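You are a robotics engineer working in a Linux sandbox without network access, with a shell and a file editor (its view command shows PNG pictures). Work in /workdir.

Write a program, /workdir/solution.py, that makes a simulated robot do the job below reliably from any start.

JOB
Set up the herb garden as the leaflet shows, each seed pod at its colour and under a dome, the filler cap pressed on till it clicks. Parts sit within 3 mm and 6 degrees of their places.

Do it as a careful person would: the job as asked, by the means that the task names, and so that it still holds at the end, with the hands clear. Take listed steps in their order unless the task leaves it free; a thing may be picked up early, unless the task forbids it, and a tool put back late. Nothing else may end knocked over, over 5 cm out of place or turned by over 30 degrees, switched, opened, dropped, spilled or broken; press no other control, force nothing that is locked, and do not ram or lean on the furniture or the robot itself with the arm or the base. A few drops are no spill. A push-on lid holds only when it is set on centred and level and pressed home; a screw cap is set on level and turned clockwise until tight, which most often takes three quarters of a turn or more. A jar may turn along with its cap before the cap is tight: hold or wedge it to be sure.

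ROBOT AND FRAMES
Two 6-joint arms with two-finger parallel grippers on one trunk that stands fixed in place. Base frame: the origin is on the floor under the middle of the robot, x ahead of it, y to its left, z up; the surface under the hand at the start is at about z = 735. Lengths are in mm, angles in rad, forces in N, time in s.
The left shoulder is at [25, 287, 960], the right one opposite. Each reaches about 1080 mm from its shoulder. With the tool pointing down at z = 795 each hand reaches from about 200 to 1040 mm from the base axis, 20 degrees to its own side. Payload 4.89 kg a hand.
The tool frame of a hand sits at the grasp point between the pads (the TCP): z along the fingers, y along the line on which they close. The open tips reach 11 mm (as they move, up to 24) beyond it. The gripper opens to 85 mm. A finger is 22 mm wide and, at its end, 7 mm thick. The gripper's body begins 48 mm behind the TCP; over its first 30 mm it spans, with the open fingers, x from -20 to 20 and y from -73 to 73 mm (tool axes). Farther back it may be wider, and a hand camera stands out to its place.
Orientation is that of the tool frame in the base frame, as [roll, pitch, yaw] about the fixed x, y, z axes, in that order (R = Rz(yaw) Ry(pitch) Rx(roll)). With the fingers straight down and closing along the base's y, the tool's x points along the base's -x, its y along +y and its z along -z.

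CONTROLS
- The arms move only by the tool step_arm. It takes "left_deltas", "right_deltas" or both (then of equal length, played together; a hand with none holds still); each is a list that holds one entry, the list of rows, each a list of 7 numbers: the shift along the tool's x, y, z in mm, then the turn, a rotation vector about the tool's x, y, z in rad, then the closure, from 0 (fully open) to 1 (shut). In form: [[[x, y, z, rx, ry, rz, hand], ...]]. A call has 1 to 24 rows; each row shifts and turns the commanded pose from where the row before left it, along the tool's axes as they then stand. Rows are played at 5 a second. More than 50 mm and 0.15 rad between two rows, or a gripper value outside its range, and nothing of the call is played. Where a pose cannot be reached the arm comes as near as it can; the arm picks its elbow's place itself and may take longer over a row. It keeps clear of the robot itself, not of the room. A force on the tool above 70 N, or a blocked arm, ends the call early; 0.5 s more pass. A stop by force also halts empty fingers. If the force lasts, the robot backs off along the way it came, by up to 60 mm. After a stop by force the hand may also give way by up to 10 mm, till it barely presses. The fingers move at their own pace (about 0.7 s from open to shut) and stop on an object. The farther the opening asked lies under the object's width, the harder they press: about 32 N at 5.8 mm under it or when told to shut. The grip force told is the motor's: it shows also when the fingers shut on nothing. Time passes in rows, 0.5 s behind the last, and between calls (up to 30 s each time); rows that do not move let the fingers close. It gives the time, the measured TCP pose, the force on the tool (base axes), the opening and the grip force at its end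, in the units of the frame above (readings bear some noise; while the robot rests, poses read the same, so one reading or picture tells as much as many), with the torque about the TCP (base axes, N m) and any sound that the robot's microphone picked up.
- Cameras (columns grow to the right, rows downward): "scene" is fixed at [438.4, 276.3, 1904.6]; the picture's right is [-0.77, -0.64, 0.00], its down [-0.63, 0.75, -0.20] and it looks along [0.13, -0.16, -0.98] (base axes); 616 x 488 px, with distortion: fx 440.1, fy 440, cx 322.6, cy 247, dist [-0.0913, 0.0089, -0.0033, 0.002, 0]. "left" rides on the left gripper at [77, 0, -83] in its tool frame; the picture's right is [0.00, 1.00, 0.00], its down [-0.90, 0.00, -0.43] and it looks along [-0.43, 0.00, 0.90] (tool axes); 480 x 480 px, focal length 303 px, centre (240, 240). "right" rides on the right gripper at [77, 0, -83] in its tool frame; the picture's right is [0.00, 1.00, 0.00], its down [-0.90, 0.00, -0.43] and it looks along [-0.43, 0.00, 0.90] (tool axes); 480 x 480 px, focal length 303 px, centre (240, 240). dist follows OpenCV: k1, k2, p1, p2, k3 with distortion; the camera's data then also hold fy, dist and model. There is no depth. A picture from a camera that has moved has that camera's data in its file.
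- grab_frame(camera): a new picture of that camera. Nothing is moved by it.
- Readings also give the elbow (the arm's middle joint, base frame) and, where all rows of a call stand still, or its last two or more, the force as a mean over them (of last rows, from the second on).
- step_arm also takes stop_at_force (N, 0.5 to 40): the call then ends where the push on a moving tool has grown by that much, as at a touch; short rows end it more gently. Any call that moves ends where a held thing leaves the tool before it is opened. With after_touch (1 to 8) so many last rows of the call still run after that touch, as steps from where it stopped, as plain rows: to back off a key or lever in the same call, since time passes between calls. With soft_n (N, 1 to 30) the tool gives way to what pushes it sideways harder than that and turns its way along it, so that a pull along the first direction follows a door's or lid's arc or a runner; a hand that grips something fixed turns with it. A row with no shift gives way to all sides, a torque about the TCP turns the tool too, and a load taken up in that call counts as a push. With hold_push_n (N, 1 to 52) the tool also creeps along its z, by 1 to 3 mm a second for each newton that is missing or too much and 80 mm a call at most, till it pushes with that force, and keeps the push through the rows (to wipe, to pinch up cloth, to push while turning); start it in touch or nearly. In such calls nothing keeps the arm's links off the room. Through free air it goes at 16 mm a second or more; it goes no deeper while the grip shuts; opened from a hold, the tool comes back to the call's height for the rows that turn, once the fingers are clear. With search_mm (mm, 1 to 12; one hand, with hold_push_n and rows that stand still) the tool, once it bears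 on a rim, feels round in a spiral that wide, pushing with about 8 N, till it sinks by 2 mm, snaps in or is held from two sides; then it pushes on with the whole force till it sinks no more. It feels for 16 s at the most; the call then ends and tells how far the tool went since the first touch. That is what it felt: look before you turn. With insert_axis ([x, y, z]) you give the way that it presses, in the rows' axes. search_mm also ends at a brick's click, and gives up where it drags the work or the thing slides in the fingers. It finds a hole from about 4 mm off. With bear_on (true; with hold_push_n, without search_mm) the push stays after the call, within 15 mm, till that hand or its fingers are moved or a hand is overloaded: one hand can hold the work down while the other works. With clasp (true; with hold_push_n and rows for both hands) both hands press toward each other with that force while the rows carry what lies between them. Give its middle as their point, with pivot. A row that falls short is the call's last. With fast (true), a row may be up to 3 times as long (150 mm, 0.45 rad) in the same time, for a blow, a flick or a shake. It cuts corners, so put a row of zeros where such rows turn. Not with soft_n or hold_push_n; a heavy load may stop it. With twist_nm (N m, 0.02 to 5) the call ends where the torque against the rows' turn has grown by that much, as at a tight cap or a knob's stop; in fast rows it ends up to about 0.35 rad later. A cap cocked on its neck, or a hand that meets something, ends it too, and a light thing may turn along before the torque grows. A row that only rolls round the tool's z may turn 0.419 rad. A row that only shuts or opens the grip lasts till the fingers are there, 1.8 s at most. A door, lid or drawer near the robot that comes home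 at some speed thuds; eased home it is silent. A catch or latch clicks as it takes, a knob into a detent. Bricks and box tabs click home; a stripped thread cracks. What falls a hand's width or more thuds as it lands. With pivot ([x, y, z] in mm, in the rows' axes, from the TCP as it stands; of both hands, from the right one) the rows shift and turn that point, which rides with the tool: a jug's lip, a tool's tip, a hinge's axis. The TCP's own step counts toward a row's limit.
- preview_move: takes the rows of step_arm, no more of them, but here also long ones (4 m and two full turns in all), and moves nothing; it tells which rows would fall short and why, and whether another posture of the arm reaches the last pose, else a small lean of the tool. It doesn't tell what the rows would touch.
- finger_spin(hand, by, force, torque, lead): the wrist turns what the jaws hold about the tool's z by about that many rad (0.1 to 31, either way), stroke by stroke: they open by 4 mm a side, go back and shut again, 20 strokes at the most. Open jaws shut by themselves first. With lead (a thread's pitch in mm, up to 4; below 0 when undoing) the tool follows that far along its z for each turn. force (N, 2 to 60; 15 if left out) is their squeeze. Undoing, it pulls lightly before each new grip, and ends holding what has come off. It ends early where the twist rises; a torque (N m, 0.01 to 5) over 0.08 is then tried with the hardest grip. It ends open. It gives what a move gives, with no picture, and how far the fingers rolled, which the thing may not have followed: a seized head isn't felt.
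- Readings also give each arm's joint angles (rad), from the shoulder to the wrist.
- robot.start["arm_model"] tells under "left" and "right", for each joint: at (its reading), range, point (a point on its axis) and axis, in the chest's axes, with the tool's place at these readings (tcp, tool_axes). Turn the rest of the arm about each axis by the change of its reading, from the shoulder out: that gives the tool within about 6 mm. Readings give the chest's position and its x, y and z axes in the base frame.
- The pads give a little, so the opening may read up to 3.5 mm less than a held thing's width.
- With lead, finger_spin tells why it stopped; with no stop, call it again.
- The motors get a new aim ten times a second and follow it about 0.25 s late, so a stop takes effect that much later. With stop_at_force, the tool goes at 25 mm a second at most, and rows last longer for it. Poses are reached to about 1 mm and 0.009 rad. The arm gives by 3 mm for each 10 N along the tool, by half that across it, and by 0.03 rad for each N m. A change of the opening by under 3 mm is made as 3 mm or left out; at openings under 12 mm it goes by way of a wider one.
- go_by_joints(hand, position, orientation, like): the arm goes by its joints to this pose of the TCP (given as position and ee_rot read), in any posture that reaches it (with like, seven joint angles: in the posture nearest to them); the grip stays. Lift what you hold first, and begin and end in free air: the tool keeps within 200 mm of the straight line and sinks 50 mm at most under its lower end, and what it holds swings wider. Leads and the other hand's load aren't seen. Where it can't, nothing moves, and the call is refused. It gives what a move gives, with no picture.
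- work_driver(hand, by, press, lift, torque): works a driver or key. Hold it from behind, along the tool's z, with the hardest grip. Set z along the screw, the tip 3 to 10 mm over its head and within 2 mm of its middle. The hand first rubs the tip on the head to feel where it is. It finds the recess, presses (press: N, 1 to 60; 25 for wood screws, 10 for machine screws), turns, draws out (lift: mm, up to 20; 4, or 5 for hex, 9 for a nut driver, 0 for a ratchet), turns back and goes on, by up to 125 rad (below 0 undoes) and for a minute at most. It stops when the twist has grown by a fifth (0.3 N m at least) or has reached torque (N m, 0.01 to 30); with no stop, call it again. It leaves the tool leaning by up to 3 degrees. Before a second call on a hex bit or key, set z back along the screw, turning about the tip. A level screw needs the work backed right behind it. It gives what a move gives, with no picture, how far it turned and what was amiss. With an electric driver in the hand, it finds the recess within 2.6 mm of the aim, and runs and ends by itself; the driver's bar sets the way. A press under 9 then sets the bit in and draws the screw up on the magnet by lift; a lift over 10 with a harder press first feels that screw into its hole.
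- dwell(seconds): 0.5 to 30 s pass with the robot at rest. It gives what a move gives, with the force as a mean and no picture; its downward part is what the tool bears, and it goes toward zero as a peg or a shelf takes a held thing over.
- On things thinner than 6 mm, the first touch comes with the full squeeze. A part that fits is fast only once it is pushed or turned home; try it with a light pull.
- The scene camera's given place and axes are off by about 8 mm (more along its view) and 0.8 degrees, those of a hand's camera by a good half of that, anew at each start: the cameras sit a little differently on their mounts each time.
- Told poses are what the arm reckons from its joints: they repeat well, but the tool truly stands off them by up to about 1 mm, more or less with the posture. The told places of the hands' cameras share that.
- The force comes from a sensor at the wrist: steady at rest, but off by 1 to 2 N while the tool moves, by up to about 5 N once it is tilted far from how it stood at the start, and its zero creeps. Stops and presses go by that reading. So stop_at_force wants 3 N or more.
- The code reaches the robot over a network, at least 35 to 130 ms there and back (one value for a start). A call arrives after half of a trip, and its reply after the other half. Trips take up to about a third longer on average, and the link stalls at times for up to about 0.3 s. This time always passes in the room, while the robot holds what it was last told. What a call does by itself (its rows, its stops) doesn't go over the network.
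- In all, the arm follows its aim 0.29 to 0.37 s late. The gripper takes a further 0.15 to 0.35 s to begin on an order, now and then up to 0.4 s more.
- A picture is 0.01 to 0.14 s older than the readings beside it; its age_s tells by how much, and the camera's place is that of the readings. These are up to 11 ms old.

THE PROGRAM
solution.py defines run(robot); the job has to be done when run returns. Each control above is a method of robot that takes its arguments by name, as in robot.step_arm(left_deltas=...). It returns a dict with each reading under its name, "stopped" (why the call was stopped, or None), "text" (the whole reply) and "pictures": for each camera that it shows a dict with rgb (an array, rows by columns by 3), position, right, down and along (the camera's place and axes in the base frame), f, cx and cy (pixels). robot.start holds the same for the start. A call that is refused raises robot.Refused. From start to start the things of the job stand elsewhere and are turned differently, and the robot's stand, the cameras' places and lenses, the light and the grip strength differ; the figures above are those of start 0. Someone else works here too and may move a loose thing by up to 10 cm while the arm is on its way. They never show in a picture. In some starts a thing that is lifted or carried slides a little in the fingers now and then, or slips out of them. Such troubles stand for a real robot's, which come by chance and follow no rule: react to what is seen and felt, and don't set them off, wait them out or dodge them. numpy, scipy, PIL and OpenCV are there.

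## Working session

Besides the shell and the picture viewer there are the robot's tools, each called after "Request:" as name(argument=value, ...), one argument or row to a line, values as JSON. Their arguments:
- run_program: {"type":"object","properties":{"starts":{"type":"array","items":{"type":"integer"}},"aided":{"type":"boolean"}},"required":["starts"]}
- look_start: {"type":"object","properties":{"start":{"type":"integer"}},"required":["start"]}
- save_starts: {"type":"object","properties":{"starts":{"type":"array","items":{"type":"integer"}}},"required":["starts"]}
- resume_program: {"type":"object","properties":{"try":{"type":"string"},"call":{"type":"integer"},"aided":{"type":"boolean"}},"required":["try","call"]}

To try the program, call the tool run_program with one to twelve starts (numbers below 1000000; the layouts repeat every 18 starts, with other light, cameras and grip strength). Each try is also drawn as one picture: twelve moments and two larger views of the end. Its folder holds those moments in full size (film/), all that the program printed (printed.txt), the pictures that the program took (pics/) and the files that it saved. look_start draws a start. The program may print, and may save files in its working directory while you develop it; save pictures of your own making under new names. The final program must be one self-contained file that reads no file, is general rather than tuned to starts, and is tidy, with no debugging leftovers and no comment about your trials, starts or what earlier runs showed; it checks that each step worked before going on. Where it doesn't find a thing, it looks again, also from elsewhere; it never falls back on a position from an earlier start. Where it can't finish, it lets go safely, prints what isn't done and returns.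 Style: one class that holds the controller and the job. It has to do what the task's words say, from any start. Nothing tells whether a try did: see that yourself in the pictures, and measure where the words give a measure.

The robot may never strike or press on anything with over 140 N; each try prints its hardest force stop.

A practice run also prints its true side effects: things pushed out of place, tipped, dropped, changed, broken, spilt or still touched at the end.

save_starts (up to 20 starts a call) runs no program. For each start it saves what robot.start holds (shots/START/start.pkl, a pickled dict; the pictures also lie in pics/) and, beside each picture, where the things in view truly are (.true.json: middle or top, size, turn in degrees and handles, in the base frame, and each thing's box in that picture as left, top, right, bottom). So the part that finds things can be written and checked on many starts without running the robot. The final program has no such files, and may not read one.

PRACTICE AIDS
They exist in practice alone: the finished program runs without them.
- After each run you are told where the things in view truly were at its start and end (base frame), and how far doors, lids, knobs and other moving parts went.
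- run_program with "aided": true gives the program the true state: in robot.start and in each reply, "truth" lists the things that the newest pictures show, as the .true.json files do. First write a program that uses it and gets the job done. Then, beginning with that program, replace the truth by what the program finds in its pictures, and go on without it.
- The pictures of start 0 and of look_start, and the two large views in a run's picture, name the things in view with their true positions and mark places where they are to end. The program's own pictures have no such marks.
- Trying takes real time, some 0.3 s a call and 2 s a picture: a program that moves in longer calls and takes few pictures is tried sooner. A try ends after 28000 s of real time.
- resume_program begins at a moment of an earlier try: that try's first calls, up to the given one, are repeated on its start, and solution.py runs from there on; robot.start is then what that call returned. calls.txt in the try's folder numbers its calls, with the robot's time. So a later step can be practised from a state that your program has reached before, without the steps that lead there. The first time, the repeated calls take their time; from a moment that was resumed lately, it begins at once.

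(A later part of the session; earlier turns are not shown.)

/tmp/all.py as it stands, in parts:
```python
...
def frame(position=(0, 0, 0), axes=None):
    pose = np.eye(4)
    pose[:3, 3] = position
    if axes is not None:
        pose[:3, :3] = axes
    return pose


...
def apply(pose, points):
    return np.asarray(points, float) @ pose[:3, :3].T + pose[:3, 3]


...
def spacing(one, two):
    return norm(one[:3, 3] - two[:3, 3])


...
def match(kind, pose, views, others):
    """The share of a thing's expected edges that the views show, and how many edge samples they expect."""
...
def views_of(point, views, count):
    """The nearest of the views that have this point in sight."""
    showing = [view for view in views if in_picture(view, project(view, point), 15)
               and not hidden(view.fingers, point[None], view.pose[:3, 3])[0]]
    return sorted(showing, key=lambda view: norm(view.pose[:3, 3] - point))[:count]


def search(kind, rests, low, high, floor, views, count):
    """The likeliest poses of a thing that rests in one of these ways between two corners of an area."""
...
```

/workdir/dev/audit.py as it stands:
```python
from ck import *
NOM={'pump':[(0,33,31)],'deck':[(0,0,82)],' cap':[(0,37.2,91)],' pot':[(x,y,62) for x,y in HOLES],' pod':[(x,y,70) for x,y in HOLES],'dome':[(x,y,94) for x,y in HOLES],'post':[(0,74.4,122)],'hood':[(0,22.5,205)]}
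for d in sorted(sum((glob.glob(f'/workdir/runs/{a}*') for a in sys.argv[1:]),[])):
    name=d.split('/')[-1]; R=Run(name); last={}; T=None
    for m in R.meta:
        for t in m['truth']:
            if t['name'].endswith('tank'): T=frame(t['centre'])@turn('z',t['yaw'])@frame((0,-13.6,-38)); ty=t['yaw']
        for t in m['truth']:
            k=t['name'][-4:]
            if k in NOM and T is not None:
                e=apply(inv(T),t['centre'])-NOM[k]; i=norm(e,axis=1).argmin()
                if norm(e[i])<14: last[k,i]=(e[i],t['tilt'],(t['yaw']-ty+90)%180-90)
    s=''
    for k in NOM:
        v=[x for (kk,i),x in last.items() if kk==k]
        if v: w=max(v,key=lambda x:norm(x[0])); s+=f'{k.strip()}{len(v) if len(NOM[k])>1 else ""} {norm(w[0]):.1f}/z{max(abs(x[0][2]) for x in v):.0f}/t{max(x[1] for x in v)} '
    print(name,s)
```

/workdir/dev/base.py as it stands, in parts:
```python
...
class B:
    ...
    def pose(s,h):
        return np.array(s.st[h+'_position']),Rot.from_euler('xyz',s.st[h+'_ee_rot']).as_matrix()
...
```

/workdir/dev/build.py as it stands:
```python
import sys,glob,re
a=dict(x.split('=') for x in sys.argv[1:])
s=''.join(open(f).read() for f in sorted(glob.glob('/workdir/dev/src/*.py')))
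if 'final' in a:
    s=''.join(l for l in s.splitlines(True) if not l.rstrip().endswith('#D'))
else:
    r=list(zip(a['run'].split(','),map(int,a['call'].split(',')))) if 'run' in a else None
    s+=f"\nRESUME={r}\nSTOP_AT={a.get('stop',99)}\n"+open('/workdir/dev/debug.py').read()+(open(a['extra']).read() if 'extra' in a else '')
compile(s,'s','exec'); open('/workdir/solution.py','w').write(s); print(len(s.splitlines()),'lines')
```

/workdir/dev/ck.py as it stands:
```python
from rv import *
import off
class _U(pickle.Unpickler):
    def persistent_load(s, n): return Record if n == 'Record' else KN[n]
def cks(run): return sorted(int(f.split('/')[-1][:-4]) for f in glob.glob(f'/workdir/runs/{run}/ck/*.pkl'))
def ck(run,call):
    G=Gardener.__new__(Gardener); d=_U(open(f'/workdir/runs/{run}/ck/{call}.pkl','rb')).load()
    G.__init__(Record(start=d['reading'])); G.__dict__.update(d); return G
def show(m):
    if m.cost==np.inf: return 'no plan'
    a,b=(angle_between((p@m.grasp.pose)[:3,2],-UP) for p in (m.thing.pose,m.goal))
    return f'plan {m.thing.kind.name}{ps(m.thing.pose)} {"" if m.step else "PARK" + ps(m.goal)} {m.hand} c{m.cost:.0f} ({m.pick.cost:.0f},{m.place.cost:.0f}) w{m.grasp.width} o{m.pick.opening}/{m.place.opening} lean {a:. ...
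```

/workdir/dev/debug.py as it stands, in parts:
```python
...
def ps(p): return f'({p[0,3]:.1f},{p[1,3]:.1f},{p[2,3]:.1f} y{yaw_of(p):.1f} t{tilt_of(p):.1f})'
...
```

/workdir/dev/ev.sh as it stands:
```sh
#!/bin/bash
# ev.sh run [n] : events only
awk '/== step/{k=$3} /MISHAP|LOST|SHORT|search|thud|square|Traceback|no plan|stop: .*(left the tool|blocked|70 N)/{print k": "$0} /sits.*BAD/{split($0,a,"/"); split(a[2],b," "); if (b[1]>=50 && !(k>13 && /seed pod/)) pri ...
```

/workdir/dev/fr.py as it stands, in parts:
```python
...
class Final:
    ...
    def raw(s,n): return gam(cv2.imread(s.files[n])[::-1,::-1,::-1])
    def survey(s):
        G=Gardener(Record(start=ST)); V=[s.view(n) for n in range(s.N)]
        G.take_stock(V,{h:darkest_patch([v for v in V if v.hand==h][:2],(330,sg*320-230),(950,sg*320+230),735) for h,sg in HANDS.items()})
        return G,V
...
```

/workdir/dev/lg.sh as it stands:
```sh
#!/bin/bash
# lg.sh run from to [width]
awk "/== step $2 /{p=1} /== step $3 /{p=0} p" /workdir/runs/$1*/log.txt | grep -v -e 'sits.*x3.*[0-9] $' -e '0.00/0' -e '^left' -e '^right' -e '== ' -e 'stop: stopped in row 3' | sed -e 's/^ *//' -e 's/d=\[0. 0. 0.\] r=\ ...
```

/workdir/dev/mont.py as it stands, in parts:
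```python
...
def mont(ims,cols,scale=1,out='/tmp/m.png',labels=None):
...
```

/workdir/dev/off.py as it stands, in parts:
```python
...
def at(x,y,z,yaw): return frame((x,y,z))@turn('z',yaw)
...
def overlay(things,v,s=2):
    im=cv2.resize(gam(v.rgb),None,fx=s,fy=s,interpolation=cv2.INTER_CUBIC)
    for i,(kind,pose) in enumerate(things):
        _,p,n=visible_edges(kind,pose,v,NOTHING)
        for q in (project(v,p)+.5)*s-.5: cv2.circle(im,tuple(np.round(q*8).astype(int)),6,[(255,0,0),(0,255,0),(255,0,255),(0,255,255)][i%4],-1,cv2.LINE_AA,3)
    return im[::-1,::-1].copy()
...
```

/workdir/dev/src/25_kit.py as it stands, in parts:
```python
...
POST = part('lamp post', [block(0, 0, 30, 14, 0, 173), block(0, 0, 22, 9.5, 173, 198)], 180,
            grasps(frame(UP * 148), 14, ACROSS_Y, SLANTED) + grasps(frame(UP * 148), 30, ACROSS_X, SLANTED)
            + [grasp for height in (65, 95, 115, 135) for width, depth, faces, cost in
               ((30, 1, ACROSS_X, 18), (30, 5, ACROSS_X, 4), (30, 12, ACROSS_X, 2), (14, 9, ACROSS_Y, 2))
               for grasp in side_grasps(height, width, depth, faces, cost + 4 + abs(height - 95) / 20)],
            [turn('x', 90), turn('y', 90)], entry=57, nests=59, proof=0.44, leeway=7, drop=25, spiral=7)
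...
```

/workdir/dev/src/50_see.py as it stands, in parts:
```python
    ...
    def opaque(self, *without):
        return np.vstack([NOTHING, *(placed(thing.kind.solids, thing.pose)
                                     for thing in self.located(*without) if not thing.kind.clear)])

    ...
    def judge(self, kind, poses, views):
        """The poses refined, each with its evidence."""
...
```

Request:
run_program(
  starts=[100,101,102,103,104,105,106,107,108],
  aided=true,
)

```text
start 100: the program ran to its end; ended at 145 s after 60 calls; force stops 0; side effects: none; picture: runs/033_start100/film.png
truly, at the start (base frame, mm): herb garden tank middle [411.0, -22.0, 773.0], turned -89.0 degrees; water pump middle [255.0, 325.0, 761.0], turned -79.0 degrees; planting deck middle [468.0, 283.0, 751.0], turned -91.0 degrees; net pot middle [354.0, 392.0, 765.0], turned -91.0 degrees; basil seed pod middle [370.0, -383.0, 769.0], turned -88.0 degrees; sprouting dome middle [303.0, -226.0, 757.0], turned -88.0 degrees; net pot middle [353.0, 339.0, 765.0], turned -91.0 degrees; chives seed pod middle [365.0, -224.0, 769.0], turned -88.0 degrees; sprouting dome middle [269.0, -280.0, 757.0], turned -88.0 degrees; net pot middle [351.0, 286.0, 765.0], turned -91.0 degrees; dill seed pod middle [401.0, -322.0, 769.0], turned -83.0 degrees; sprouting dome middle [307.0, -332.0, 757.0], turned -88.0 degrees; net pot middle [279.0, 249.0, 765.0], turned -80.0 degrees; mint seed pod middle [372.0, -435.0, 769.0], turned -88.0 degrees; sprouting dome middle [272.0, -386.0, 757.0], turned -88.0 degrees; net pot middle [349.0, 180.0, 765.0], turned -91.0 degrees
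truly, at the end (base frame, mm): herb garden tank middle [411.0, -22.0, 773.0], turned -89.0 degrees; water pump middle [431.0, -21.0, 766.0], turned 91.0 degrees; planting deck middle [468.0, 283.0, 751.0], turned -91.0 degrees; basil seed pod middle [370.0, -383.0, 769.0], turned -88.0 degrees; sprouting dome middle [303.0, -226.0, 757.0], turned -88.0 degrees; chives seed pod middle [365.0, -224.0, 769.0], turned -88.0 degrees; sprouting dome middle [269.0, -280.0, 757.0], turned -88.0 degrees; dill seed pod middle [401.0, -322.0, 769.0], turned -83.0 degrees; sprouting dome middle [307.0, -332.0, 757.0], turned -88.0 degrees; net pot middle [279.0, 249.0, 765.0], turned -80.0 degrees; mint seed pod middle [372.0, -435.0, 769.0], turned -88.0 degrees; sprouting dome middle [272.0, -386.0, 757.0], turned -88.0 degrees; chilli seed pod middle [367.0, -277.0, 769.0], turned -88.0 degrees; sprouting dome middle [310.0, -437.0, 757.0], turned -88.0 degrees; lamp post middle [250.0, 418.0, 840.0], turned -173.0 degrees; grow lamp hood middle [488.0, -326.0, 753.0], turned -88.0 degrees

start 101: the program ran to its end; ended at 149 s after 61 calls; force stops 0; side effects: none; picture: runs/033_start101/film.png
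truly, at the start (base frame, mm): herb garden tank middle [480.0, 140.0, 773.0], turned -90.0 degrees; water pump middle [336.0, 472.0, 761.0], turned -80.0 degrees; planting deck middle [547.0, 437.0, 751.0], turned -91.0 degrees; net pot middle [433.0, 545.0, 765.0], turned -91.0 degrees; basil seed pod middle [414.0, -238.0, 769.0], turned -87.0 degrees; sprouting dome middle [345.0, -83.0, 757.0], turned -87.0 degrees; net pot middle [432.0, 493.0, 765.0], turned -91.0 degrees; chives seed pod middle [438.0, -83.0, 769.0], turned -142.0 degrees; sprouting dome middle [312.0, -137.0, 757.0], turned -87.0 degrees; net pot middle [352.0, 411.0, 765.0], turned 113.0 degrees; dill seed pod middle [412.0, -185.0, 769.0], turned -87.0 degrees; sprouting dome middle [350.0, -188.0, 757.0], turned -87.0 degrees; net pot middle [429.0, 387.0, 765.0], turned -91.0 degrees; mint seed pod middle [417.0, -291.0, 769.0], turned -87.0 degrees; sprouting dome middle [317.0, -243.0, 757.0], turned -87.0 degrees; net pot middle [391.0, 314.0, 765.0], turned 79.0 degrees
truly, at the end (base frame, mm): herb garden tank middle [480.0, 140.0, 773.0], turned -90.0 degrees; water pump middle [499.0, 140.0, 766.0], turned 89.0 degrees; planting deck middle [547.0, 437.0, 751.0], turned -91.0 degrees; net pot middle [433.0, 545.0, 765.0], turned -91.0 degrees; basil seed pod middle [414.0, -238.0, 769.0], turned -87.0 degrees; sprouting dome middle [345.0, -83.0, 757.0], turned -87.0 degrees; net pot middle [432.0, 493.0, 765.0], turned -91.0 degrees; chives seed pod middle [438.0, -83.0, 769.0], turned -142.0 degrees; sprouting dome middle [312.0, -137.0, 757.0], turned -87.0 degrees; dill seed pod middle [412.0, -185.0, 769.0], turned -87.0 degrees; sprouting dome middle [350.0, -188.0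, 757.0], turned -87.0 degrees; mint seed pod middle [417.0, -291.0, 769.0], turned -87.0 degrees; sprouting dome middle [317.0, -243.0, 757.0], turned -87.0 degrees; net pot middle [391.0, 314.0, 765.0], turned 79.0 degrees; chilli seed pod middle [409.0, -133.0, 769.0], turned -87.0 degrees; sprouting dome middle [328.0, -305.0, 757.0], turned -7.0 degrees

start 102: the program ran to its end; ended at 146 s after 61 calls; force stops 0; side effects: none; picture: runs/033_start102/film.png
truly, at the start (base frame, mm): herb garden tank middle [722.0, 37.0, 773.0], turned -91.0 degrees; water pump middle [596.0, 329.0, 761.0], turned -86.0 degrees; planting deck middle [779.0, 355.0, 751.0], turned -88.0 degrees; net pot middle [659.0, 457.0, 765.0], turned -88.0 degrees; basil seed pod middle [670.0, -318.0, 769.0], turned -90.0 degrees; sprouting dome middle [608.0, -159.0, 757.0], turned -90.0 degrees; net pot middle [660.0, 404.0, 765.0], turned -88.0 degrees; chives seed pod middle [670.0, -159.0, 769.0], turned -90.0 degrees; sprouting dome middle [572.0, -212.0, 757.0], turned -90.0 degrees; net pot middle [662.0, 350.0, 765.0], turned -89.0 degrees; dill seed pod middle [670.0, -265.0, 769.0], turned -90.0 degrees; sprouting dome middle [608.0, -265.0, 757.0], turned -90.0 degrees; net pot middle [664.0, 298.0, 765.0], turned -88.0 degrees; mint seed pod middle [670.0, -371.0, 769.0], turned -90.0 degrees; sprouting dome middle [572.0, -318.0, 757.0], turned -90.0 degrees; net pot middle [631.0, 238.0, 765.0], turned 176.0 degrees
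truly, at the end (base frame, mm): herb garden tank middle [722.0, 37.0, 773.0], turned -91.0 degrees; water pump middle [742.0, 37.0, 766.0], turned -90.0 degrees; planting deck middle [779.0, 355.0, 751.0], turned -88.0 degrees; net pot middle [659.0, 457.0, 765.0], turned -88.0 degrees; basil seed pod middle [670.0, -318.0, 769.0], turned -90.0 degrees; sprouting dome middle [608.0, -159.0, 757.0], turned -90.0 degrees; chives seed pod middle [670.0, -159.0, 769.0], turned -90.0 degrees; sprouting dome middle [572.0, -212.0, 757.0], turned -90.0 degrees; dill seed pod middle [670.0, -265.0, 769.0], turned -90.0 degrees; sprouting dome middle [608.0, -265.0, 757.0], turned -90.0 degrees; net pot middle [664.0, 298.0, 765.0], turned -88.0 degrees; mint seed pod middle [670.0, -371.0, 769.0], turned -90.0 degrees; sprouting dome middle [572.0, -318.0, 757.0], turned -90.0 degrees; net pot middle [631.0, 238.0, 765.0], turned 176.0 degrees; chilli seed pod middle [670.0, -212.0, 769.0], turned -90.0 degrees; sprouting dome middle [608.0, -371.0, 757.0], turned -90.0 degrees

start 103: the program ran to its end; ended at 145 s after 60 calls; force stops 0; side effects: none; picture: runs/033_start103/film.png
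truly, at the start (base frame, mm): herb garden tank middle [589.0, 36.0, 773.0], turned -92.0 degrees; water pump middle [527.0, 377.0, 761.0], turned -36.0 degrees; planting deck middle [718.0, 335.0, 751.0], turned -91.0 degrees; net pot middle [604.0, 443.0, 765.0], turned -91.0 degrees; basil seed pod middle [570.0, -324.0, 769.0], turned -87.0 degrees; sprouting dome middle [500.0, -168.0, 757.0], turned -87.0 degrees; net pot middle [602.0, 390.0, 765.0], turned -91.0 degrees; chives seed pod middle [562.0, -166.0, 769.0], turned -87.0 degrees; sprouting dome middle [467.0, -223.0, 757.0], turned -87.0 degrees; net pot middle [601.0, 337.0, 765.0], turned -91.0 degrees; dill seed pod middle [567.0, -271.0, 769.0], turned -87.0 degrees; sprouting dome middle [505.0, -274.0, 757.0], turned -87.0 degrees; net pot middle [600.0, 285.0, 765.0], turned -91.0 degrees; mint seed pod middle [572.0, -377.0, 769.0], turned -87.0 degrees; sprouting dome middle [472.0, -328.0, 757.0], turned -87.0 degrees; net pot middle [599.0, 232.0, 765.0], turned -91.0 degrees
truly, at the end (base frame, mm): herb garden tank middle [589.0, 36.0, 773.0], turned -92.0 degrees; water pump middle [608.0, 36.0, 766.0], turned 88.0 degrees; planting deck middle [718.0, 335.0, 751.0], turned -91.0 degrees; net pot middle [604.0, 443.0, 765.0], turned -91.0 degrees; basil seed pod middle [570.0, -324.0, 769.0], turned -87.0 degrees; sprouting dome middle [500.0, -168.0, 757.0], turned -87.0 degrees; net pot middle [602.0, 390.0, 765.0], turned -91.0 degrees; chives seed pod middle [562.0, -166.0, 769.0], turned -87.0 degrees; sprouting dome middle [467.0, -223.0, 757.0], turned -87.0 degrees; net pot middle [601.0, 337.0, 765.0], turned -91.0 degrees; dill seed pod middle [567.0, -271.0, 769.0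], turned -87.0 degrees; sprouting dome middle [505.0, -274.0, 757.0], turned -87.0 degrees; net pot middle [600.0, 285.0, 765.0], turned -91.0 degrees; mint seed pod middle [572.0, -377.0, 769.0], turned -87.0 degrees; sprouting dome middle [472.0, -328.0, 757.0], turned -87.0 degrees; net pot middle [599.0, 232.0, 765.0], turned -91.0 degrees

start 104: the program ran to its end; ended at 229 s after 92 calls; force stops 0; side effects: none; picture: runs/033_start104/film.png
truly, at the start (base frame, mm): herb garden tank middle [461.0, 91.0, 773.0], turned -94.0 degrees; water pump middle [367.0, 429.0, 761.0], turned -116.0 degrees; planting deck middle [558.0, 389.0, 751.0], turned -94.0 degrees; net pot middle [449.0, 503.0, 765.0], turned -94.0 degrees; basil seed pod middle [415.0, -286.0, 769.0], turned -90.0 degrees; sprouting dome middle [353.0, -127.0, 757.0], turned -90.0 degrees; net pot middle [445.0, 450.0, 765.0], turned -94.0 degrees; chives seed pod middle [446.0, -123.0, 769.0], turned -83.0 degrees; sprouting dome middle [317.0, -180.0, 757.0], turned -90.0 degrees; net pot middle [441.0, 397.0, 765.0], turned -94.0 degrees; dill seed pod middle [415.0, -233.0, 769.0], turned -90.0 degrees; sprouting dome middle [353.0, -233.0, 757.0], turned -90.0 degrees; net pot middle [437.0, 345.0, 765.0], turned -94.0 degrees; mint seed pod middle [414.0, -338.0, 769.0], turned -90.0 degrees; sprouting dome middle [317.0, -285.0, 757.0], turned -90.0 degrees; net pot middle [433.0, 292.0, 765.0], turned -94.0 degrees
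truly, at the end (base frame, mm): herb garden tank middle [461.0, 91.0, 773.0], turned -94.0 degrees; water pump middle [481.0, 90.0, 766.0], turned -94.0 degrees; planting deck middle [558.0, 389.0, 751.0], turned -94.0 degrees; net pot middle [449.0, 503.0, 765.0], turned -94.0 degrees; basil seed pod middle [415.0, -286.0, 769.0], turned -90.0 degrees; sprouting dome middle [353.0, -127.0, 757.0], turned -90.0 degrees; net pot middle [445.0, 450.0, 765.0], turned -94.0 degrees; chives seed pod middle [446.0, -123.0, 769.0], turned -83.0 degrees; sprouting dome middle [317.0, -180.0, 757.0], turned -90.0 degrees; net pot middle [441.0, 397.0, 765.0], turned -94.0 degrees; dill seed pod middle [415.0, -233.0, 769.0], turned -90.0 degrees; sprouting dome middle [353.0, -233.0, 757.0], turned -90.0 degrees; net pot middle [437.0, 345.0, 765.0], turned -94.0 degrees; mint seed pod middle [414.0, -338.0, 769.0], turned -90.0 degrees; sprouting dome middle [317.0, -285.0, 757.0], turned -90.0 degrees; net pot middle [433.0, 292.0, 765.0], turned -94.0 degrees

start 105: the program ran to its end; ended at 142 s after 58 calls; force stops 0; side effects: none; picture: runs/033_start105/film.png
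truly, at the start (base frame, mm): herb garden tank middle [435.0, -63.0, 773.0], turned -81.0 degrees; water pump middle [303.0, 237.0, 761.0], turned -77.0 degrees; planting deck middle [536.0, 263.0, 751.0], turned -89.0 degrees; net pot middle [369.0, 380.0, 765.0], turned -168.0 degrees; basil seed pod middle [413.0, -418.0, 769.0], turned -91.0 degrees; sprouting dome middle [353.0, -259.0, 757.0], turned -91.0 degrees; net pot middle [419.0, 314.0, 765.0], turned -89.0 degrees; chives seed pod middle [415.0, -260.0, 769.0], turned -91.0 degrees; sprouting dome middle [317.0, -311.0, 757.0], turned -91.0 degrees; net pot middle [357.0, 243.0, 765.0], turned 4.0 degrees; dill seed pod middle [414.0, -366.0, 769.0], turned -91.0 degrees; sprouting dome middle [352.0, -365.0, 757.0], turned -91.0 degrees; net pot middle [420.0, 208.0, 765.0], turned -89.0 degrees; mint seed pod middle [413.0, -471.0, 769.0], turned -91.0 degrees; sprouting dome middle [315.0, -417.0, 757.0], turned -91.0 degrees; net pot middle [421.0, 155.0, 765.0], turned -89.0 degrees
truly, at the end (base frame, mm): herb garden tank middle [435.0, -63.0, 773.0], turned -81.0 degrees; water pump middle [453.0, -60.0, 766.0], turned 99.0 degrees; planting deck middle [536.0, 263.0, 751.0], turned -89.0 degrees; net pot middle [369.0, 380.0, 765.0], turned -168.0 degrees; basil seed pod middle [413.0, -418.0, 769.0], turned -91.0 degrees; sprouting dome middle [353.0, -259.0, 757.0], turned -91.0 degrees; net pot middle [419.0, 314.0, 765.0], turned -89.0 degrees; chives seed pod middle [415.0, -260.0, 769.0], turned -91.0 degrees; sprouting dome middle [317.0, -311.0, 757.0], turned -91.0 degrees; net pot middle [357.0, 243.0, 765.0], turned 4.0 degrees; dill seed pod middle [414.0, -366.0, 769.0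], turned -91.0 degrees; sprouting dome middle [352.0, -365.0, 757.0], turned -91.0 degrees; net pot middle [420.0, 208.0, 765.0], turned -89.0 degrees; mint seed pod middle [413.0, -471.0, 769.0], turned -91.0 degrees; sprouting dome middle [315.0, -417.0, 757.0], turned -91.0 degrees; chilli seed pod middle [415.0, -313.0, 769.0], turned -91.0 degrees

start 106: the program ran to its end; ended at 247 s after 85 calls; force stops 0; side effects: none; picture: runs/033_start106/film.png
truly, at the start (base frame, mm): herb garden tank middle [415.0, 91.0, 773.0], turned 101.0 degrees; water pump middle [383.0, 414.0, 761.0], turned 13.0 degrees; planting deck middle [554.0, 425.0, 751.0], turned -82.0 degrees; net pot middle [424.0, 513.0, 765.0], turned -82.0 degrees; basil seed pod middle [429.0, -277.0, 769.0], turned -90.0 degrees; sprouting dome middle [366.0, -119.0, 757.0], turned -90.0 degrees; net pot middle [321.0, 415.0, 765.0], turned 138.0 degrees; chives seed pod middle [428.0, -119.0, 769.0], turned -90.0 degrees; sprouting dome middle [330.0, -172.0, 757.0], turned -90.0 degrees; net pot middle [361.0, 503.0, 765.0], turned 134.0 degrees; dill seed pod middle [428.0, -224.0, 769.0], turned -90.0 degrees; sprouting dome middle [366.0, -225.0, 757.0], turned -90.0 degrees; net pot middle [446.0, 357.0, 765.0], turned -82.0 degrees; mint seed pod middle [461.0, -319.0, 769.0], turned -36.0 degrees; sprouting dome middle [331.0, -278.0, 757.0], turned -90.0 degrees; net pot middle [453.0, 304.0, 765.0], turned -82.0 degrees
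truly, at the end (base frame, mm): herb garden tank middle [415.0, 91.0, 773.0], turned 101.0 degrees; water pump middle [397.0, 87.0, 766.0], turned -79.0 degrees; planting deck middle [554.0, 425.0, 751.0], turned -82.0 degrees; net pot middle [424.0, 513.0, 765.0], turned -82.0 degrees; basil seed pod middle [429.0, -277.0, 769.0], turned -90.0 degrees; sprouting dome middle [366.0, -119.0, 757.0], turned -90.0 degrees; net pot middle [321.0, 415.0, 765.0], turned 138.0 degrees; chives seed pod middle [428.0, -119.0, 769.0], turned -90.0 degrees; sprouting dome middle [330.0, -172.0, 757.0], turned -90.0 degrees; net pot middle [361.0, 503.0, 765.0], turned 134.0 degrees; dill seed pod middle [428.0, -224.0, 769.0], turned -90.0 degrees; sprouting dome middle [366.0, -225.0, 757.0], turned -90.0 degrees; net pot middle [446.0, 357.0, 765.0], turned -82.0 degrees; mint seed pod middle [461.0, -319.0, 769.0], turned -36.0 degrees; sprouting dome middle [331.0, -278.0, 757.0], turned -90.0 degrees; net pot middle [453.0, 304.0, 765.0], turned -82.0 degrees

start 107: the program ran to its end; ended at 146 s after 58 calls; force stops 0; side effects: none; picture: runs/033_start107/film.png
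truly, at the start (base frame, mm): herb garden tank middle [715.0, 25.0, 773.0], turned -88.0 degrees; water pump middle [546.0, 406.0, 761.0], turned 77.0 degrees; planting deck middle [774.0, 366.0, 751.0], turned -90.0 degrees; net pot middle [656.0, 471.0, 765.0], turned -90.0 degrees; basil seed pod middle [633.0, -324.0, 769.0], turned 102.0 degrees; sprouting dome middle [607.0, -167.0, 757.0], turned -90.0 degrees; net pot middle [657.0, 418.0, 765.0], turned -90.0 degrees; chives seed pod middle [669.0, -167.0, 769.0], turned -90.0 degrees; sprouting dome middle [571.0, -219.0, 757.0], turned -90.0 degrees; net pot middle [657.0, 365.0, 765.0], turned -90.0 degrees; dill seed pod middle [669.0, -272.0, 769.0], turned -90.0 degrees; sprouting dome middle [607.0, -272.0, 757.0], turned -90.0 degrees; net pot middle [657.0, 313.0, 765.0], turned -90.0 degrees; mint seed pod middle [758.0, -424.0, 765.0], turned 81.0 degrees; sprouting dome middle [571.0, -325.0, 757.0], turned -90.0 degrees; net pot middle [563.0, 254.0, 765.0], turned -74.0 degrees
truly, at the end (base frame, mm): herb garden tank middle [715.0, 25.0, 773.0], turned -88.0 degrees; water pump middle [734.0, 25.0, 766.0], turned 93.0 degrees; basil seed pod middle [633.0, -324.0, 769.0], turned 102.0 degrees; sprouting dome middle [607.0, -167.0, 757.0], turned -90.0 degrees; chives seed pod middle [669.0, -167.0, 769.0], turned -90.0 degrees; sprouting dome middle [571.0, -219.0, 757.0], turned -90.0 degrees; dill seed pod middle [669.0, -272.0, 769.0], turned -90.0 degrees; sprouting dome middle [607.0, -272.0, 757.0], turned -90.0 degrees; mint seed pod middle [758.0, -424.0, 765.0], turned 81.0 degrees; sprouting dome middle [571.0, -325.0, 757.0], turned -90.0 degrees; net pot middle [563.0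, 254.0, 765.0], turned -74.0 degrees; chilli seed pod middle [669.0, -220.0, 769.0], turned -90.0 degrees; sprouting dome middle [607.0, -378.0, 757.0], turned -90.0 degrees; lamp post middle [566.0, 460.0, 840.0], turned -90.0 degrees; grow lamp hood middle [788.0, -272.0, 753.0], turned -90.0 degrees; herb garden leaflet middle [1019.0, 40.0, 868.0], turned -93.0 degrees

start 108: the program ran to its end; ended at 140 s after 57 calls; force stops 0; side effects: none; picture: runs/033_start108/film.png
truly, at the start (base frame, mm): herb garden tank middle [660.0, 19.0, 773.0], turned -10.0 degrees; water pump middle [624.0, 420.0, 761.0], turned 112.0 degrees; planting deck middle [787.0, 361.0, 751.0], turned -84.0 degrees; net pot middle [660.0, 455.0, 765.0], turned -84.0 degrees; basil seed pod middle [663.0, -324.0, 769.0], turned -92.0 degrees; sprouting dome middle [608.0, -163.0, 757.0], turned -92.0 degrees; net pot middle [666.0, 402.0, 765.0], turned -84.0 degrees; chives seed pod middle [670.0, -166.0, 769.0], turned -92.0 degrees; sprouting dome middle [570.0, -215.0, 757.0], turned -92.0 degrees; net pot middle [671.0, 350.0, 765.0], turned -84.0 degrees; dill seed pod middle [665.0, -272.0, 769.0], turned -92.0 degrees; sprouting dome middle [603.0, -269.0, 757.0], turned -92.0 degrees; net pot middle [676.0, 297.0, 765.0], turned -84.0 degrees; mint seed pod middle [661.0, -377.0, 769.0], turned -92.0 degrees; sprouting dome middle [565.0, -320.0, 757.0], turned -92.0 degrees; net pot middle [681.0, 244.0, 765.0], turned -84.0 degrees
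truly, at the end (base frame, mm): herb garden tank middle [660.0, 19.0, 773.0], turned -10.0 degrees; water pump middle [663.0, 38.0, 766.0], turned 170.0 degrees; planting deck middle [787.0, 361.0, 751.0], turned -84.0 degrees; net pot middle [660.0, 455.0, 765.0], turned -84.0 degrees; basil seed pod middle [663.0, -324.0, 769.0], turned -92.0 degrees; sprouting dome middle [608.0, -163.0, 757.0], turned -92.0 degrees; net pot middle [666.0, 402.0, 765.0], turned -84.0 degrees; chives seed pod middle [670.0, -166.0, 769.0], turned -92.0 degrees; sprouting dome middle [570.0, -215.0, 757.0], turned -92.0 degrees; net pot middle [671.0, 350.0, 765.0], turned -84.0 degrees; dill seed pod middle [665.0, -272.0, 769.0], turned -92.0 degrees; sprouting dome middle [603.0, -269.0, 757.0], turned -92.0 degrees; net pot middle [676.0, 297.0, 765.0], turned -84.0 degrees; mint seed pod middle [661.0, -377.0, 769.0], turned -92.0 degrees; sprouting dome middle [565.0, -320.0, 757.0], turned -92.0 degrees; net pot middle [681.0, 244.0, 765.0], turned -84.0 degrees
```

```bash
cd /workdir/runs; for d in 033_*; do echo $d $(grep -h "leaflet\|mount" $d/log.txt | tr -s ' ' | cut -c1-70); grep -h "not found\|LOST\|MISHAP\|SHORT\|CRASH" $d/log.txt | cut -c1-130; done; cd ../dev; cat > a.py <<'E'
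from fr import *
ims=[]
for n in (100,104,107):
    R=Final(f'033_start{n}'); ims+=[R.raw(7),R.raw(15)]
mont(ims,6,.6)
E
python a.py
```

```text
033_start100 mount [-5.23 0.28 -0.83] 792 mount [-1.77 -6.4 8.77] 715 found leaflet (620.1,-51.7,736.7 y-80.6 t0.0) 0.83
033_start101 mount [-3.2 0.45 -0. ] 1170 mount [ 0.2 -0.56 -1.34] 439 found leaflet (676.8,208.1,737.0 y-92.3 t0.0) 0.87
033_start102 mount [-0.79 1.64 -1.02] 579 mount [-0.93 1.62 -1.7 ] 843 found leaflet (920.1,-11.4,734.1 y-86.2 t0.0) 0.83
033_start103 mount [-2.7 -0.84 -0.15] 839 mount [-1.2 -1.22 0.16] 1039 found leaflet (828.0,-29.3,734.9 y-92.4 t0.0) 0.86
033_start104 mount [-2.79 0.61 0.41] 783 mount [-0.08 -0.29 -0.25] 523 found leaflet (679.0,111.6,737.0 y-84.9 t0.0) 0.86 review leaflet 0.9 0.91 [-0.1 -0.9]
   LOST pump (590.0,0.0,735.0 y135.0 t0.0)
033_start105 mount [-5.04 2.5 -0.96] 698 mount [ 1.31 0.2 -1.34] 708 found leaflet (674.8,-30.3,735.4 y-88.1 t0.0) 0.83
033_start106 mount [-3.14 -0.8 -0.34] 1017 mount [ 1.89 1.03 -1.5 ] 592 found leaflet (668.9,93.2,735.5 y-89.4 t0.0) 0.89
   LOST lamp post (376.1,365.5,738.7 y85.0 t0.0)
   LOST pump (382.7,413.7,738.7 y10.9 t0.0)
   MISHAP the pump is not where it was
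033_start107 mount [ 2.06 0.51 -0.66] 857 mount [-3.02 -3.38 1.74] 799 found leaflet (923.0,44.1,736.0 y-92.8 t0.0) 0.85
033_start108 mount [-1.14 -0.98 0.9 ] 1110 mount [-1.75 -1.19 0.75] 546 found leaflet (914.2,93.4,734.9 y-94.4 t0.0) 0.85
```

View /tmp/m.png

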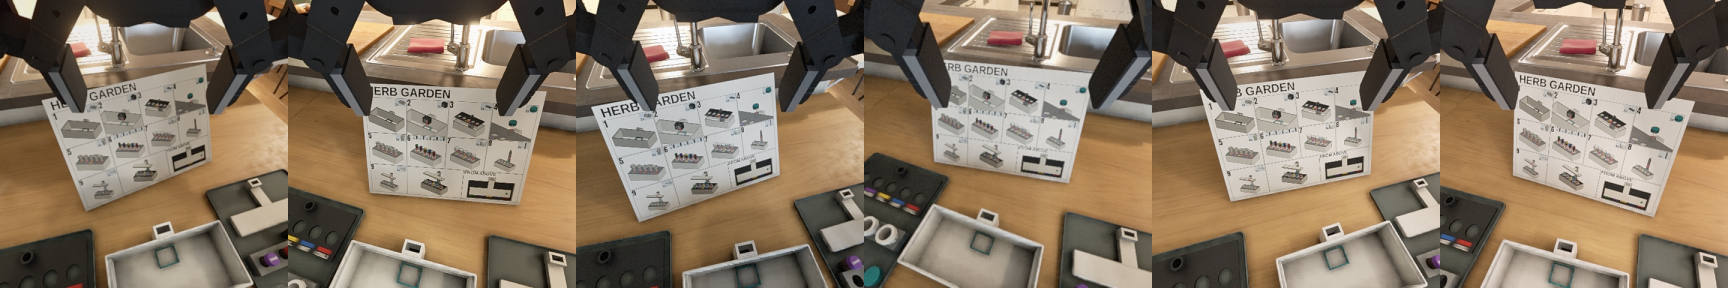

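```bash
cd /workdir/runs; for s in 104 106; do grep -h "pump\|post" 033_start$s/log.txt | cut -c1-170; echo; done; grep -h "found pump" 033*/log.txt
```

```text
== step 0 pump call 0 t=0 real=0 cpu=0
   found lamp post (352.5,359.5,738.9 y84.7 t0.0) 0.52
   found pump (367.2,428.3,738.9 y63.0 t0.0) 0.47
== step 0 pump call 36 t=68 real=164 cpu=31
   plan pump(367.2,428.3,738.9 y63.0 t0.0) PARK(590.0,0.0,735.0 y135.0 t0.0) left c24 (5,1) w30 o46/46 lean 12/12
== step 0 pump call 43 t=115 real=210 cpu=47
   plan pump(367.2,428.3,738.9 y63.0 t0.0) PARK(590.0,0.0,735.0 y135.0 t0.0) left c24 (5,1) w30 o46/46 lean 12/12
   confirm#0 pump v19 0.54/142 d=[ 0.7 -0.4 -0.2] r=[-0.4  0.  -1.7] TRUE d=[-0.3 -0.2 -0.2] t0
   held#1 pump v20 0.43/120 d=[0. 0. 0.] r=[0. 0. 0.] TRUE d=[ 0.1  0.3 -0.3] t0
   held#2 pump v21 0.38/120 d=[0. 0. 0.] r=[0. 0. 0.] TRUE d=[ 0.2  0.5 -0.7] t0
   LOST pump (590.0,0.0,735.0 y135.0 t0.0)
== step 0 pump call 57 t=162 real=262 cpu=62
   found pump (590.5,-0.0,735.0 y133.9 t0.0) 0.52
== step 0 pump call 67 t=181 real=277 cpu=65
   plan pump(590.5,-0.0,735.0 y133.9 t0.0)  right c3 (1,2) w40 o56/56 lean 0/0
== step 0 pump call 74 t=200 real=291 cpu=66
   plan pump(590.5,-0.0,735.0 y133.9 t0.0)  right c3 (1,2) w40 o56/56 lean 0/0
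   confirm#3 pump v30 0.52/143 d=[-0.5  0.7  0. ] r=[-0.   0.  -0.4] TRUE d=[ 0.1  0.4 -0.2] t0
   held#4 pump v31 0.29/123 d=[0. 0. 0.] r=[0. 0. 0.] TRUE d=[ 0.2 -0.6 -0.2] t0
   held#5 pump v32 0.27/123 d=[0. 0. 0.] r=[0. 0. 0.] TRUE d=[ 0.1 -0.2  0.2] t0
   held#6 pump v33 0.30/123 d=[0. 0. 0.] r=[0. 0. 0.] TRUE d=[ 0.2 -0.3 -0.2] t0
   held#7 pump v34 0.30/123 d=[0. 0. 0.] r=[0. 0. 0.] TRUE d=[ 0.4  0.2 -0.1] t0
   sits#8 pump 0 v35x1 0.50/126 d=[-0.4 -0.7  0. ] y-0.2 t0.0 

== step 0 pump call 0 t=0 real=0 cpu=0
   found lamp post (376.1,365.5,738.7 y85.0 t0.0) 0.45
   found pump (382.7,413.7,738.7 y10.9 t0.0) 0.38
   LOST lamp post (376.1,365.5,738.7 y85.0 t0.0)
== step 0 pump call 36 t=69 real=196 cpu=43
   review pump 0.31 0.31 [-0.1 -0.1]
   found lamp post (375.9,365.6,738.7 y84.5 t0.0) 0.52
== step 0 pump call 47 t=122 real=231 cpu=47
   plan pump(382.7,413.7,738.7 y10.9 t0.0)  left c41 (31,9) w40 o45/56 lean 36/36
== step 0 pump call 53 t=152 real=266 cpu=63
   plan pump(382.7,413.7,738.7 y10.9 t0.0)  left c41 (31,9) w40 o45/56 lean 36/36
   confirm#0 pump v24 0.11/141 d=[ 0.7  3.7 -0.5] r=[0.8 0.  1.1]
   LOST pump (382.7,413.7,738.7 y10.9 t0.0)
   MISHAP the pump is not where it was
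== step 0 pump call 55 t=172 real=290 cpu=76
   review lamp post 0.48 0.48 [ 0. -0.]
   found pump (363.1,452.2,738.7 y9.8 t0.0) 0.31
== step 0 pump call 65 t=192 real=322 cpu=95
   plan pump(363.1,452.2,738.7 y9.8 t0.0)  left c28 (21,7) w40 o56/56 lean 36/36
   confirm#1 pump v30 0.61/84 d=[-0.2 -0.8 -0.1] r=[-0.6  0.   0.9] TRUE d=[-0.  -0.3 -0.7] t0
   held#2 pump v31 0.49/62 d=[0. 0. 0.] r=[0. 0. 0.] TRUE d=[-0.2  0.5 -0.8] t0
   held#3 pump v32 0.44/62 d=[0. 0. 0.] r=[0. 0. 0.] TRUE d=[ 0.2  0.  -0.2] t0
   held#4 pump v33 0.51/62 d=[0. 0. 0.] r=[0. 0. 0.] TRUE d=[ 0.1  0.2 -1.2] t0
   held#5 pump v34 0.34/62 d=[0. 0. 0.] r=[0. 0. 0.] TRUE d=[ 0.5  0.6 -0.8] t0
   sits#6 pump 0 v35x1 0.54/84 d=[-0.2 -0.2  0. ] y0.1 t0.0 

   found pump (255.0,325.0,739.4 y100.6 t0.0) 0.47
   found pump (336.5,471.6,739.4 y99.8 t0.0) 0.41
   found pump (595.2,329.4,738.7 y93.7 t0.0) 0.53
   found pump (526.8,376.8,738.7 y145.2 t0.0) 0.47
   found pump (367.2,428.3,738.9 y63.0 t0.0) 0.47
   found pump (590.5,-0.0,735.0 y133.9 t0.0) 0.52
   found pump (302.7,237.2,738.8 y102.1 t0.0) 0.35
   found pump (382.7,413.7,738.7 y10.9 t0.0) 0.38
   found pump (363.1,452.2,738.7 y9.8 t0.0) 0.31
   found pump (545.4,405.8,739.3 y75.8 t0.0) 0.43
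   found pump (623.4,419.8,739.4 y112.4 t0.0) 0.42
```

```bash
cd /workdir/dev; python build.py
```

```text
1807 lines
```

Request:
run_program(
  starts=[64,53],
  aided=true,
)

```text
start 64: the program ran to its end; ended at 960 s after 452 calls; force stops 0; side effects: none; picture: runs/034_start64/film.png
truly, at the start (base frame, mm): herb garden tank middle [411.0, -22.0, 773.0], turned -89.0 degrees; water pump middle [255.0, 325.0, 761.0], turned -79.0 degrees; planting deck middle [468.0, 283.0, 751.0], turned -91.0 degrees; net pot middle [354.0, 392.0, 765.0], turned -91.0 degrees; basil seed pod middle [370.0, -383.0, 769.0], turned -88.0 degrees; sprouting dome middle [303.0, -226.0, 757.0], turned -88.0 degrees; net pot middle [353.0, 339.0, 765.0], turned -91.0 degrees; chives seed pod middle [365.0, -224.0, 769.0], turned -88.0 degrees; sprouting dome middle [269.0, -280.0, 757.0], turned -88.0 degrees; net pot middle [351.0, 286.0, 765.0], turned -91.0 degrees; dill seed pod middle [401.0, -322.0, 769.0], turned -83.0 degrees; sprouting dome middle [307.0, -332.0, 757.0], turned -88.0 degrees; net pot middle [279.0, 249.0, 765.0], turned -80.0 degrees; mint seed pod middle [372.0, -435.0, 769.0], turned -88.0 degrees; sprouting dome middle [272.0, -386.0, 757.0], turned -88.0 degrees; net pot middle [349.0, 180.0, 765.0], turned -91.0 degrees
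truly, at the end (base frame, mm): herb garden tank middle [411.0, -22.0, 773.0], turned -89.0 degrees; planting deck middle [399.0, -22.0, 817.0], turned -89.0 degrees; net pot middle [386.0, 25.0, 797.0], turned -166.0 degrees; basil seed pod middle [383.0, 72.0, 805.0], turned -26.0 degrees; sprouting dome middle [386.0, -23.0, 829.0], turned -68.0 degrees; net pot middle [387.0, -22.0, 797.0], turned -50.0 degrees; chives seed pod middle [385.0, 25.0, 805.0], turned -27.0 degrees; sprouting dome middle [386.0, 24.0, 829.0], turned -16.0 degrees; net pot middle [387.0, -71.0, 797.0], turned -131.0 degrees; dill seed pod middle [386.0, -22.0, 805.0], turned -36.0 degrees; sprouting dome middle [388.0, -119.0, 829.0], turned -28.0 degrees; net pot middle [389.0, -118.0, 797.0], turned -106.0 degrees; mint seed pod middle [387.0, -70.0, 805.0], turned -19.0 degrees; sprouting dome middle [384.0, 72.0, 829.0], turned -9.0 degrees; net pot middle [384.0, 72.0, 797.0], turned -147.0 degrees; sprouting dome middle [388.0, -72.0, 829.0], turned 4.0 degrees
The herb garden is set up.

start 53: the program ran to its end; ended at 892 s after 434 calls; force stops 0; side effects: none; picture: runs/034_start53/film.png
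truly, at the start (base frame, mm): herb garden tank middle [715.0, 25.0, 773.0], turned -88.0 degrees; water pump middle [546.0, 406.0, 761.0], turned 77.0 degrees; planting deck middle [774.0, 366.0, 751.0], turned -90.0 degrees; net pot middle [656.0, 471.0, 765.0], turned -90.0 degrees; basil seed pod middle [633.0, -324.0, 769.0], turned 102.0 degrees; sprouting dome middle [607.0, -167.0, 757.0], turned -90.0 degrees; net pot middle [657.0, 418.0, 765.0], turned -90.0 degrees; chives seed pod middle [669.0, -167.0, 769.0], turned -90.0 degrees; sprouting dome middle [571.0, -219.0, 757.0], turned -90.0 degrees; net pot middle [657.0, 365.0, 765.0], turned -90.0 degrees; dill seed pod middle [669.0, -272.0, 769.0], turned -90.0 degrees; sprouting dome middle [607.0, -272.0, 757.0], turned -90.0 degrees; net pot middle [657.0, 313.0, 765.0], turned -90.0 degrees; mint seed pod middle [758.0, -424.0, 765.0], turned 81.0 degrees; sprouting dome middle [571.0, -325.0, 757.0], turned -90.0 degrees; net pot middle [563.0, 254.0, 765.0], turned -74.0 degrees
truly, at the end (base frame, mm): herb garden tank middle [715.0, 25.0, 773.0], turned -88.0 degrees; planting deck middle [702.0, 25.0, 817.0], turned -88.0 degrees; net pot middle [691.0, -24.0, 797.0], turned 168.0 degrees; basil seed pod middle [688.0, 121.0, 805.0], turned 164.0 degrees; sprouting dome middle [690.0, 23.0, 829.0], turned -73.0 degrees; net pot middle [689.0, 72.0, 797.0], turned 155.0 degrees; chives seed pod middle [688.0, 73.0, 805.0], turned -28.0 degrees; sprouting dome middle [688.0, 119.0, 829.0], turned -14.0 degrees; net pot middle [691.0, 24.0, 797.0], turned -160.0 degrees; dill seed pod middle [691.0, 24.0, 805.0], turned -51.0 degrees; sprouting dome middle [691.0, -24.0, 829.0], turned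 -14.0 degrees; net pot middle [688.0, 120.0, 797.0], turned -160.0 degrees; mint seed pod middle [692.0, -24.0, 805.0], turned 157.0 degrees; sprouting dome middle [689.0, 71.0, 829.0], turned -12.0 degrees; net pot middle [693.0, -72.0, 797.0], turned -145.0 degrees; chilli seed pod middle [693.0, -72.0, 805.0], turned -28.0 degrees
The herb garden is set up.
```

```bash
cd /workdir/dev; ./ev.sh 034_start64; echo; ./ev.sh 034_start53; echo; ./lg.sh 034_start64 18 99 | grep -v "sits.*\(pot\|pod\|dome\)" | head -50; python audit.py 034
```

```text
0: LOST lamp post (224.1,401.2,774.8 y167.0 t95.0)
13: LOST dome (306.4,-331.1,738.9 y0.7 t0.0)
13: MISHAP the dome is not where it was
18: SHORT (249.1,423.8,992.7 y97.0 t156.0) (290.6,369.0,992.3 y97.7 t158.5) ["left hand out of reach, approach
18: MISHAP the left hand was stopped on its way
19: square 0.5796291069911312

2: touch 9.3
18: touch 6.5
19: square 0.6748699615520833

plan lamp post(249.9,417.5,739.7 y7.0 t0.0) left c11 (7,4) w30 o46/46 lean 24/24
register v132 0.70/3536 d=[ 1. -0.6 0.4] yaw 0.11
sits#113 pump 0 v132x3 0.53/15 d=[0. 1.9 0. ] y-0.4 t0.0 BAD
plan lamp post(249.9,417.5,739.7 y7.0 t0.0) left c11 (7,4) w30 o46/46 lean 24/24
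stop: None [ 0. -0.5 0.3]
SHORT (249.1,423.8,992.7 y97.0 t156.0) (290.6,369.0,992.3 y97.7 t158.5) ["left hand out of reach, approached as far as t
MISHAP the left hand was stopped on its way
plan lamp post(249.9,417.5,739.7 y7.0 t0.0) left c16 (8,8) w14 o30/30 lean 36/36
confirm#131 lamp post v133 0.69/56 d=[0.3 0.3 0.2] r=[ 0.6 0. -0.8]
grip True 13.9 36.5 [-0.1 1.9 -0.4]
hold 0.87 gain 0.00 moved 0.8 d=[ 0. 0. -0.2] r=[ 0. -0.2 -0. ]
held#132 lamp post v134 0.58/30 
side 136 [ 0.1 -1. -1. ] [ 0.58 1090. ]
hold 0.60 gain 0.07 moved 1.0 d=[-0. 0.1 -0.5] r=[ 0. -0.2 0. ]
held#133 lamp post v135 0.63/30 
held#134 lamp post v136 0.67/81 
register v135 0.74/600 d=[ 0.4 0. -0.1] yaw -0.00
aim [-42.8 -0.81 59.04] 13.9
side 138 [-0.3 -1. -1. ] [ 0.57 1088. ]
hold 0.66 gain -0.01 moved 0.4 d=[ 0.1 0. -0.2] r=[ 0. -0.1 -0. ]
held#135 lamp post v137 0.58/30 
held#136 lamp post v138 0.67/69 
register v137 0.73/597 d=[-0.3 -0.1 -0. ] yaw 0.00
aim [-38.43 0.74 51.71] 13.9
side 140 [-0. -0.9 -0.9] [ 0.57 1089. ]
hold 0.64 gain 0.01 moved 0.6 d=[-0.3 0. 0.3] r=[ 0. -0.1 0. ]
held#137 lamp post v139 0.64/31 
held#138 lamp post v140 0.63/72 
register v139 0.74/596 d=[ 0.1 0.1 -0.1] yaw -0.00
aim [-37.08 -0.57 51.75] 13.9
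touch 2.0 [0.4 0.1] [ 0.7 0.4 -2.1] 13.9 36.7
sits#139 lamp post 18 v141x1 0.66/56 d=[-0.3 0.1 -0. ] y-0.2 t0.0 
plan lamp hood(537.9,-324.5,738.9 y-88.2 t0.0) right c4 (3,1) w33 o49/49 lean 0/0
register v144 0.73/3292 d=[-1.3 -0.3 -0.6] yaw -0.09
plan lamp hood(537.9,-324.5,738.9 y-88.2 t0.0) right c4 (3,1) w33 o49/49 lean 0/0
confirm#159 lamp hood v145 0.79/252 d=[ 0.4 0.4 -0. ] r=[-0. 0. -0.]
grip True 32.8 42.4 [0.8 0.1 0. ]
hold 0.66 gain 0.17 moved 1.2 d=[-0.4 0.1 0.3] r=[ 0.1 0.3 -0.4]
held#160 lamp hood v146 0.83/126 
hold 0.74 gain -0.00 moved 0.1 d=[ 0. -0. -0.1] r=[-0. 0. 0.]
held#161 lamp hood v147 0.74/126 
register v147 0.67/472 d=[ 0.2 -0.1 0. ] yaw 0.00
aim [ 0.51 -0.58 40.74] 32.8
hold 0.71 gain 0.00 moved 0.2 d=[ 0. -0. -0.1] r=[0. 0. 0.]
held#162 lamp hood v148 0.72/124 
register v148 0.67/439 d=[ 0. 0.1 -0. ] yaw 0.00
aim [-0.46 0.78 31.99] 32.8
hold 0.73 gain -0.00 moved 0.1 d=[-0. 0. 0.] r=[ 0. -0. 0.]
held#163 lamp hood v149 0.73/124 
register v149 0.69/430 d=[-0.1 -0.2 0. ] yaw 0.00
034_start53 pump 1.4/z0/t0 deck 0.8/z0/t0 pot5 1.7/z0/t0 pod4 2.0/z0/t0 dome4 2.0/z0/t0 
034_start64 pump 0.5/z0/t0 deck 1.6/z0/t0 pot5 1.8/z0/t0 pod4 1.8/z0/t0 dome4 2.0/z0/t0 
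```

```bash
cd /workdir/dev; python fr.py 032_start64 | grep -i "post\|leaflet"; grep -h "post" ../runs/034_start64/log.txt | head -3;  grep -h "post" ../runs/033_start100/log.txt | head -3; sed -n 30,50p ../runs/032_start64/calls.txt | cut -c1-100
```

```text
   not found leaflet [('(480.5,138.1,740.8 y176.5 t0.0)', np.float64(0.15)), ('(451.0,141.3,736.8 y178.5 t0.0)', np.float64(0.14))]
   found lamp post (654.8,-259.0,752.6 y9.0 t90.2) 0.45
   LOST lamp post (654.8,-259.0,752.6 y9.0 t90.2)
   found lamp post (224.1,401.2,774.8 y167.0 t95.0) 0.45
   LOST lamp post (224.1,401.2,774.8 y167.0 t95.0)
   found lamp post (249.9,417.5,739.7 y7.0 t0.0) 0.58
   found lamp post (249.3,417.6,739.4 y6.5 t0.0) 0.54
30 56.0 s grab_frame
31 60.3 s step_arm
32 60.4 s grab_frame
33 95.2 s step_arm
34 95.4 s grab_frame
35 99.3 s step_arm
36 99.5 s grab_frame
37 103.6 s step_arm
38 103.7 s grab_frame
39 106.0 s step_arm
40 106.2 s grab_frame
41 110.5 s step_arm
42 110.7 s grab_frame
43 121.9 s step_arm
44 122.0 s grab_frame
45 125.9 s step_arm
46 126.1 s grab_frame
47 130.2 s step_arm
48 130.3 s grab_frame
49 132.6 s step_arm
50 132.8 s grab_frame
```

```bash
cd /workdir/dev; cat > a.py <<'E'
from fr import *
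R=Final('034_start64'); G,V=R.survey()
p=at(249.9,417.5,739.4,7)
print([ (ps(f.pose),f.score) for f in G.judge(POST,[p],V)], [v.n for v in views_of(apply(p,POST.middle),V,9)],[v.n for v in views_of(p[:3,3],V,9)])
for v in V: 
    s,c=match(POST,p,[v],G.opaque())
    if c: print(v.n,round(s,2),c)
c=G.trays['left'].pose[:3,3]; print(c,G.trays['left'].last_seen)
S=search(POST,[frame()],c[:2]-240,c[:2]+240,737,V,20); print([i for i,s in enumerate(S) if spacing(s,p)<10])
mont([overlay([(POST,p)],V[n],1) for n in (1,2,3,4,5,6)],3)
E
python a.py
```

```text
[('(250.0,417.8,739.7 y5.1 t0.0)', np.float64(0.37049496835395607))] [2, 6] [6, 4, 3, 5, 1, 14]
1 0.26 19
2 0.73 23
3 0.58 30
4 0.57 29
5 0.55 38
6 0.76 39
[377.52 285.7  735.73] [377.52 285.7  752.23]
[1]
```

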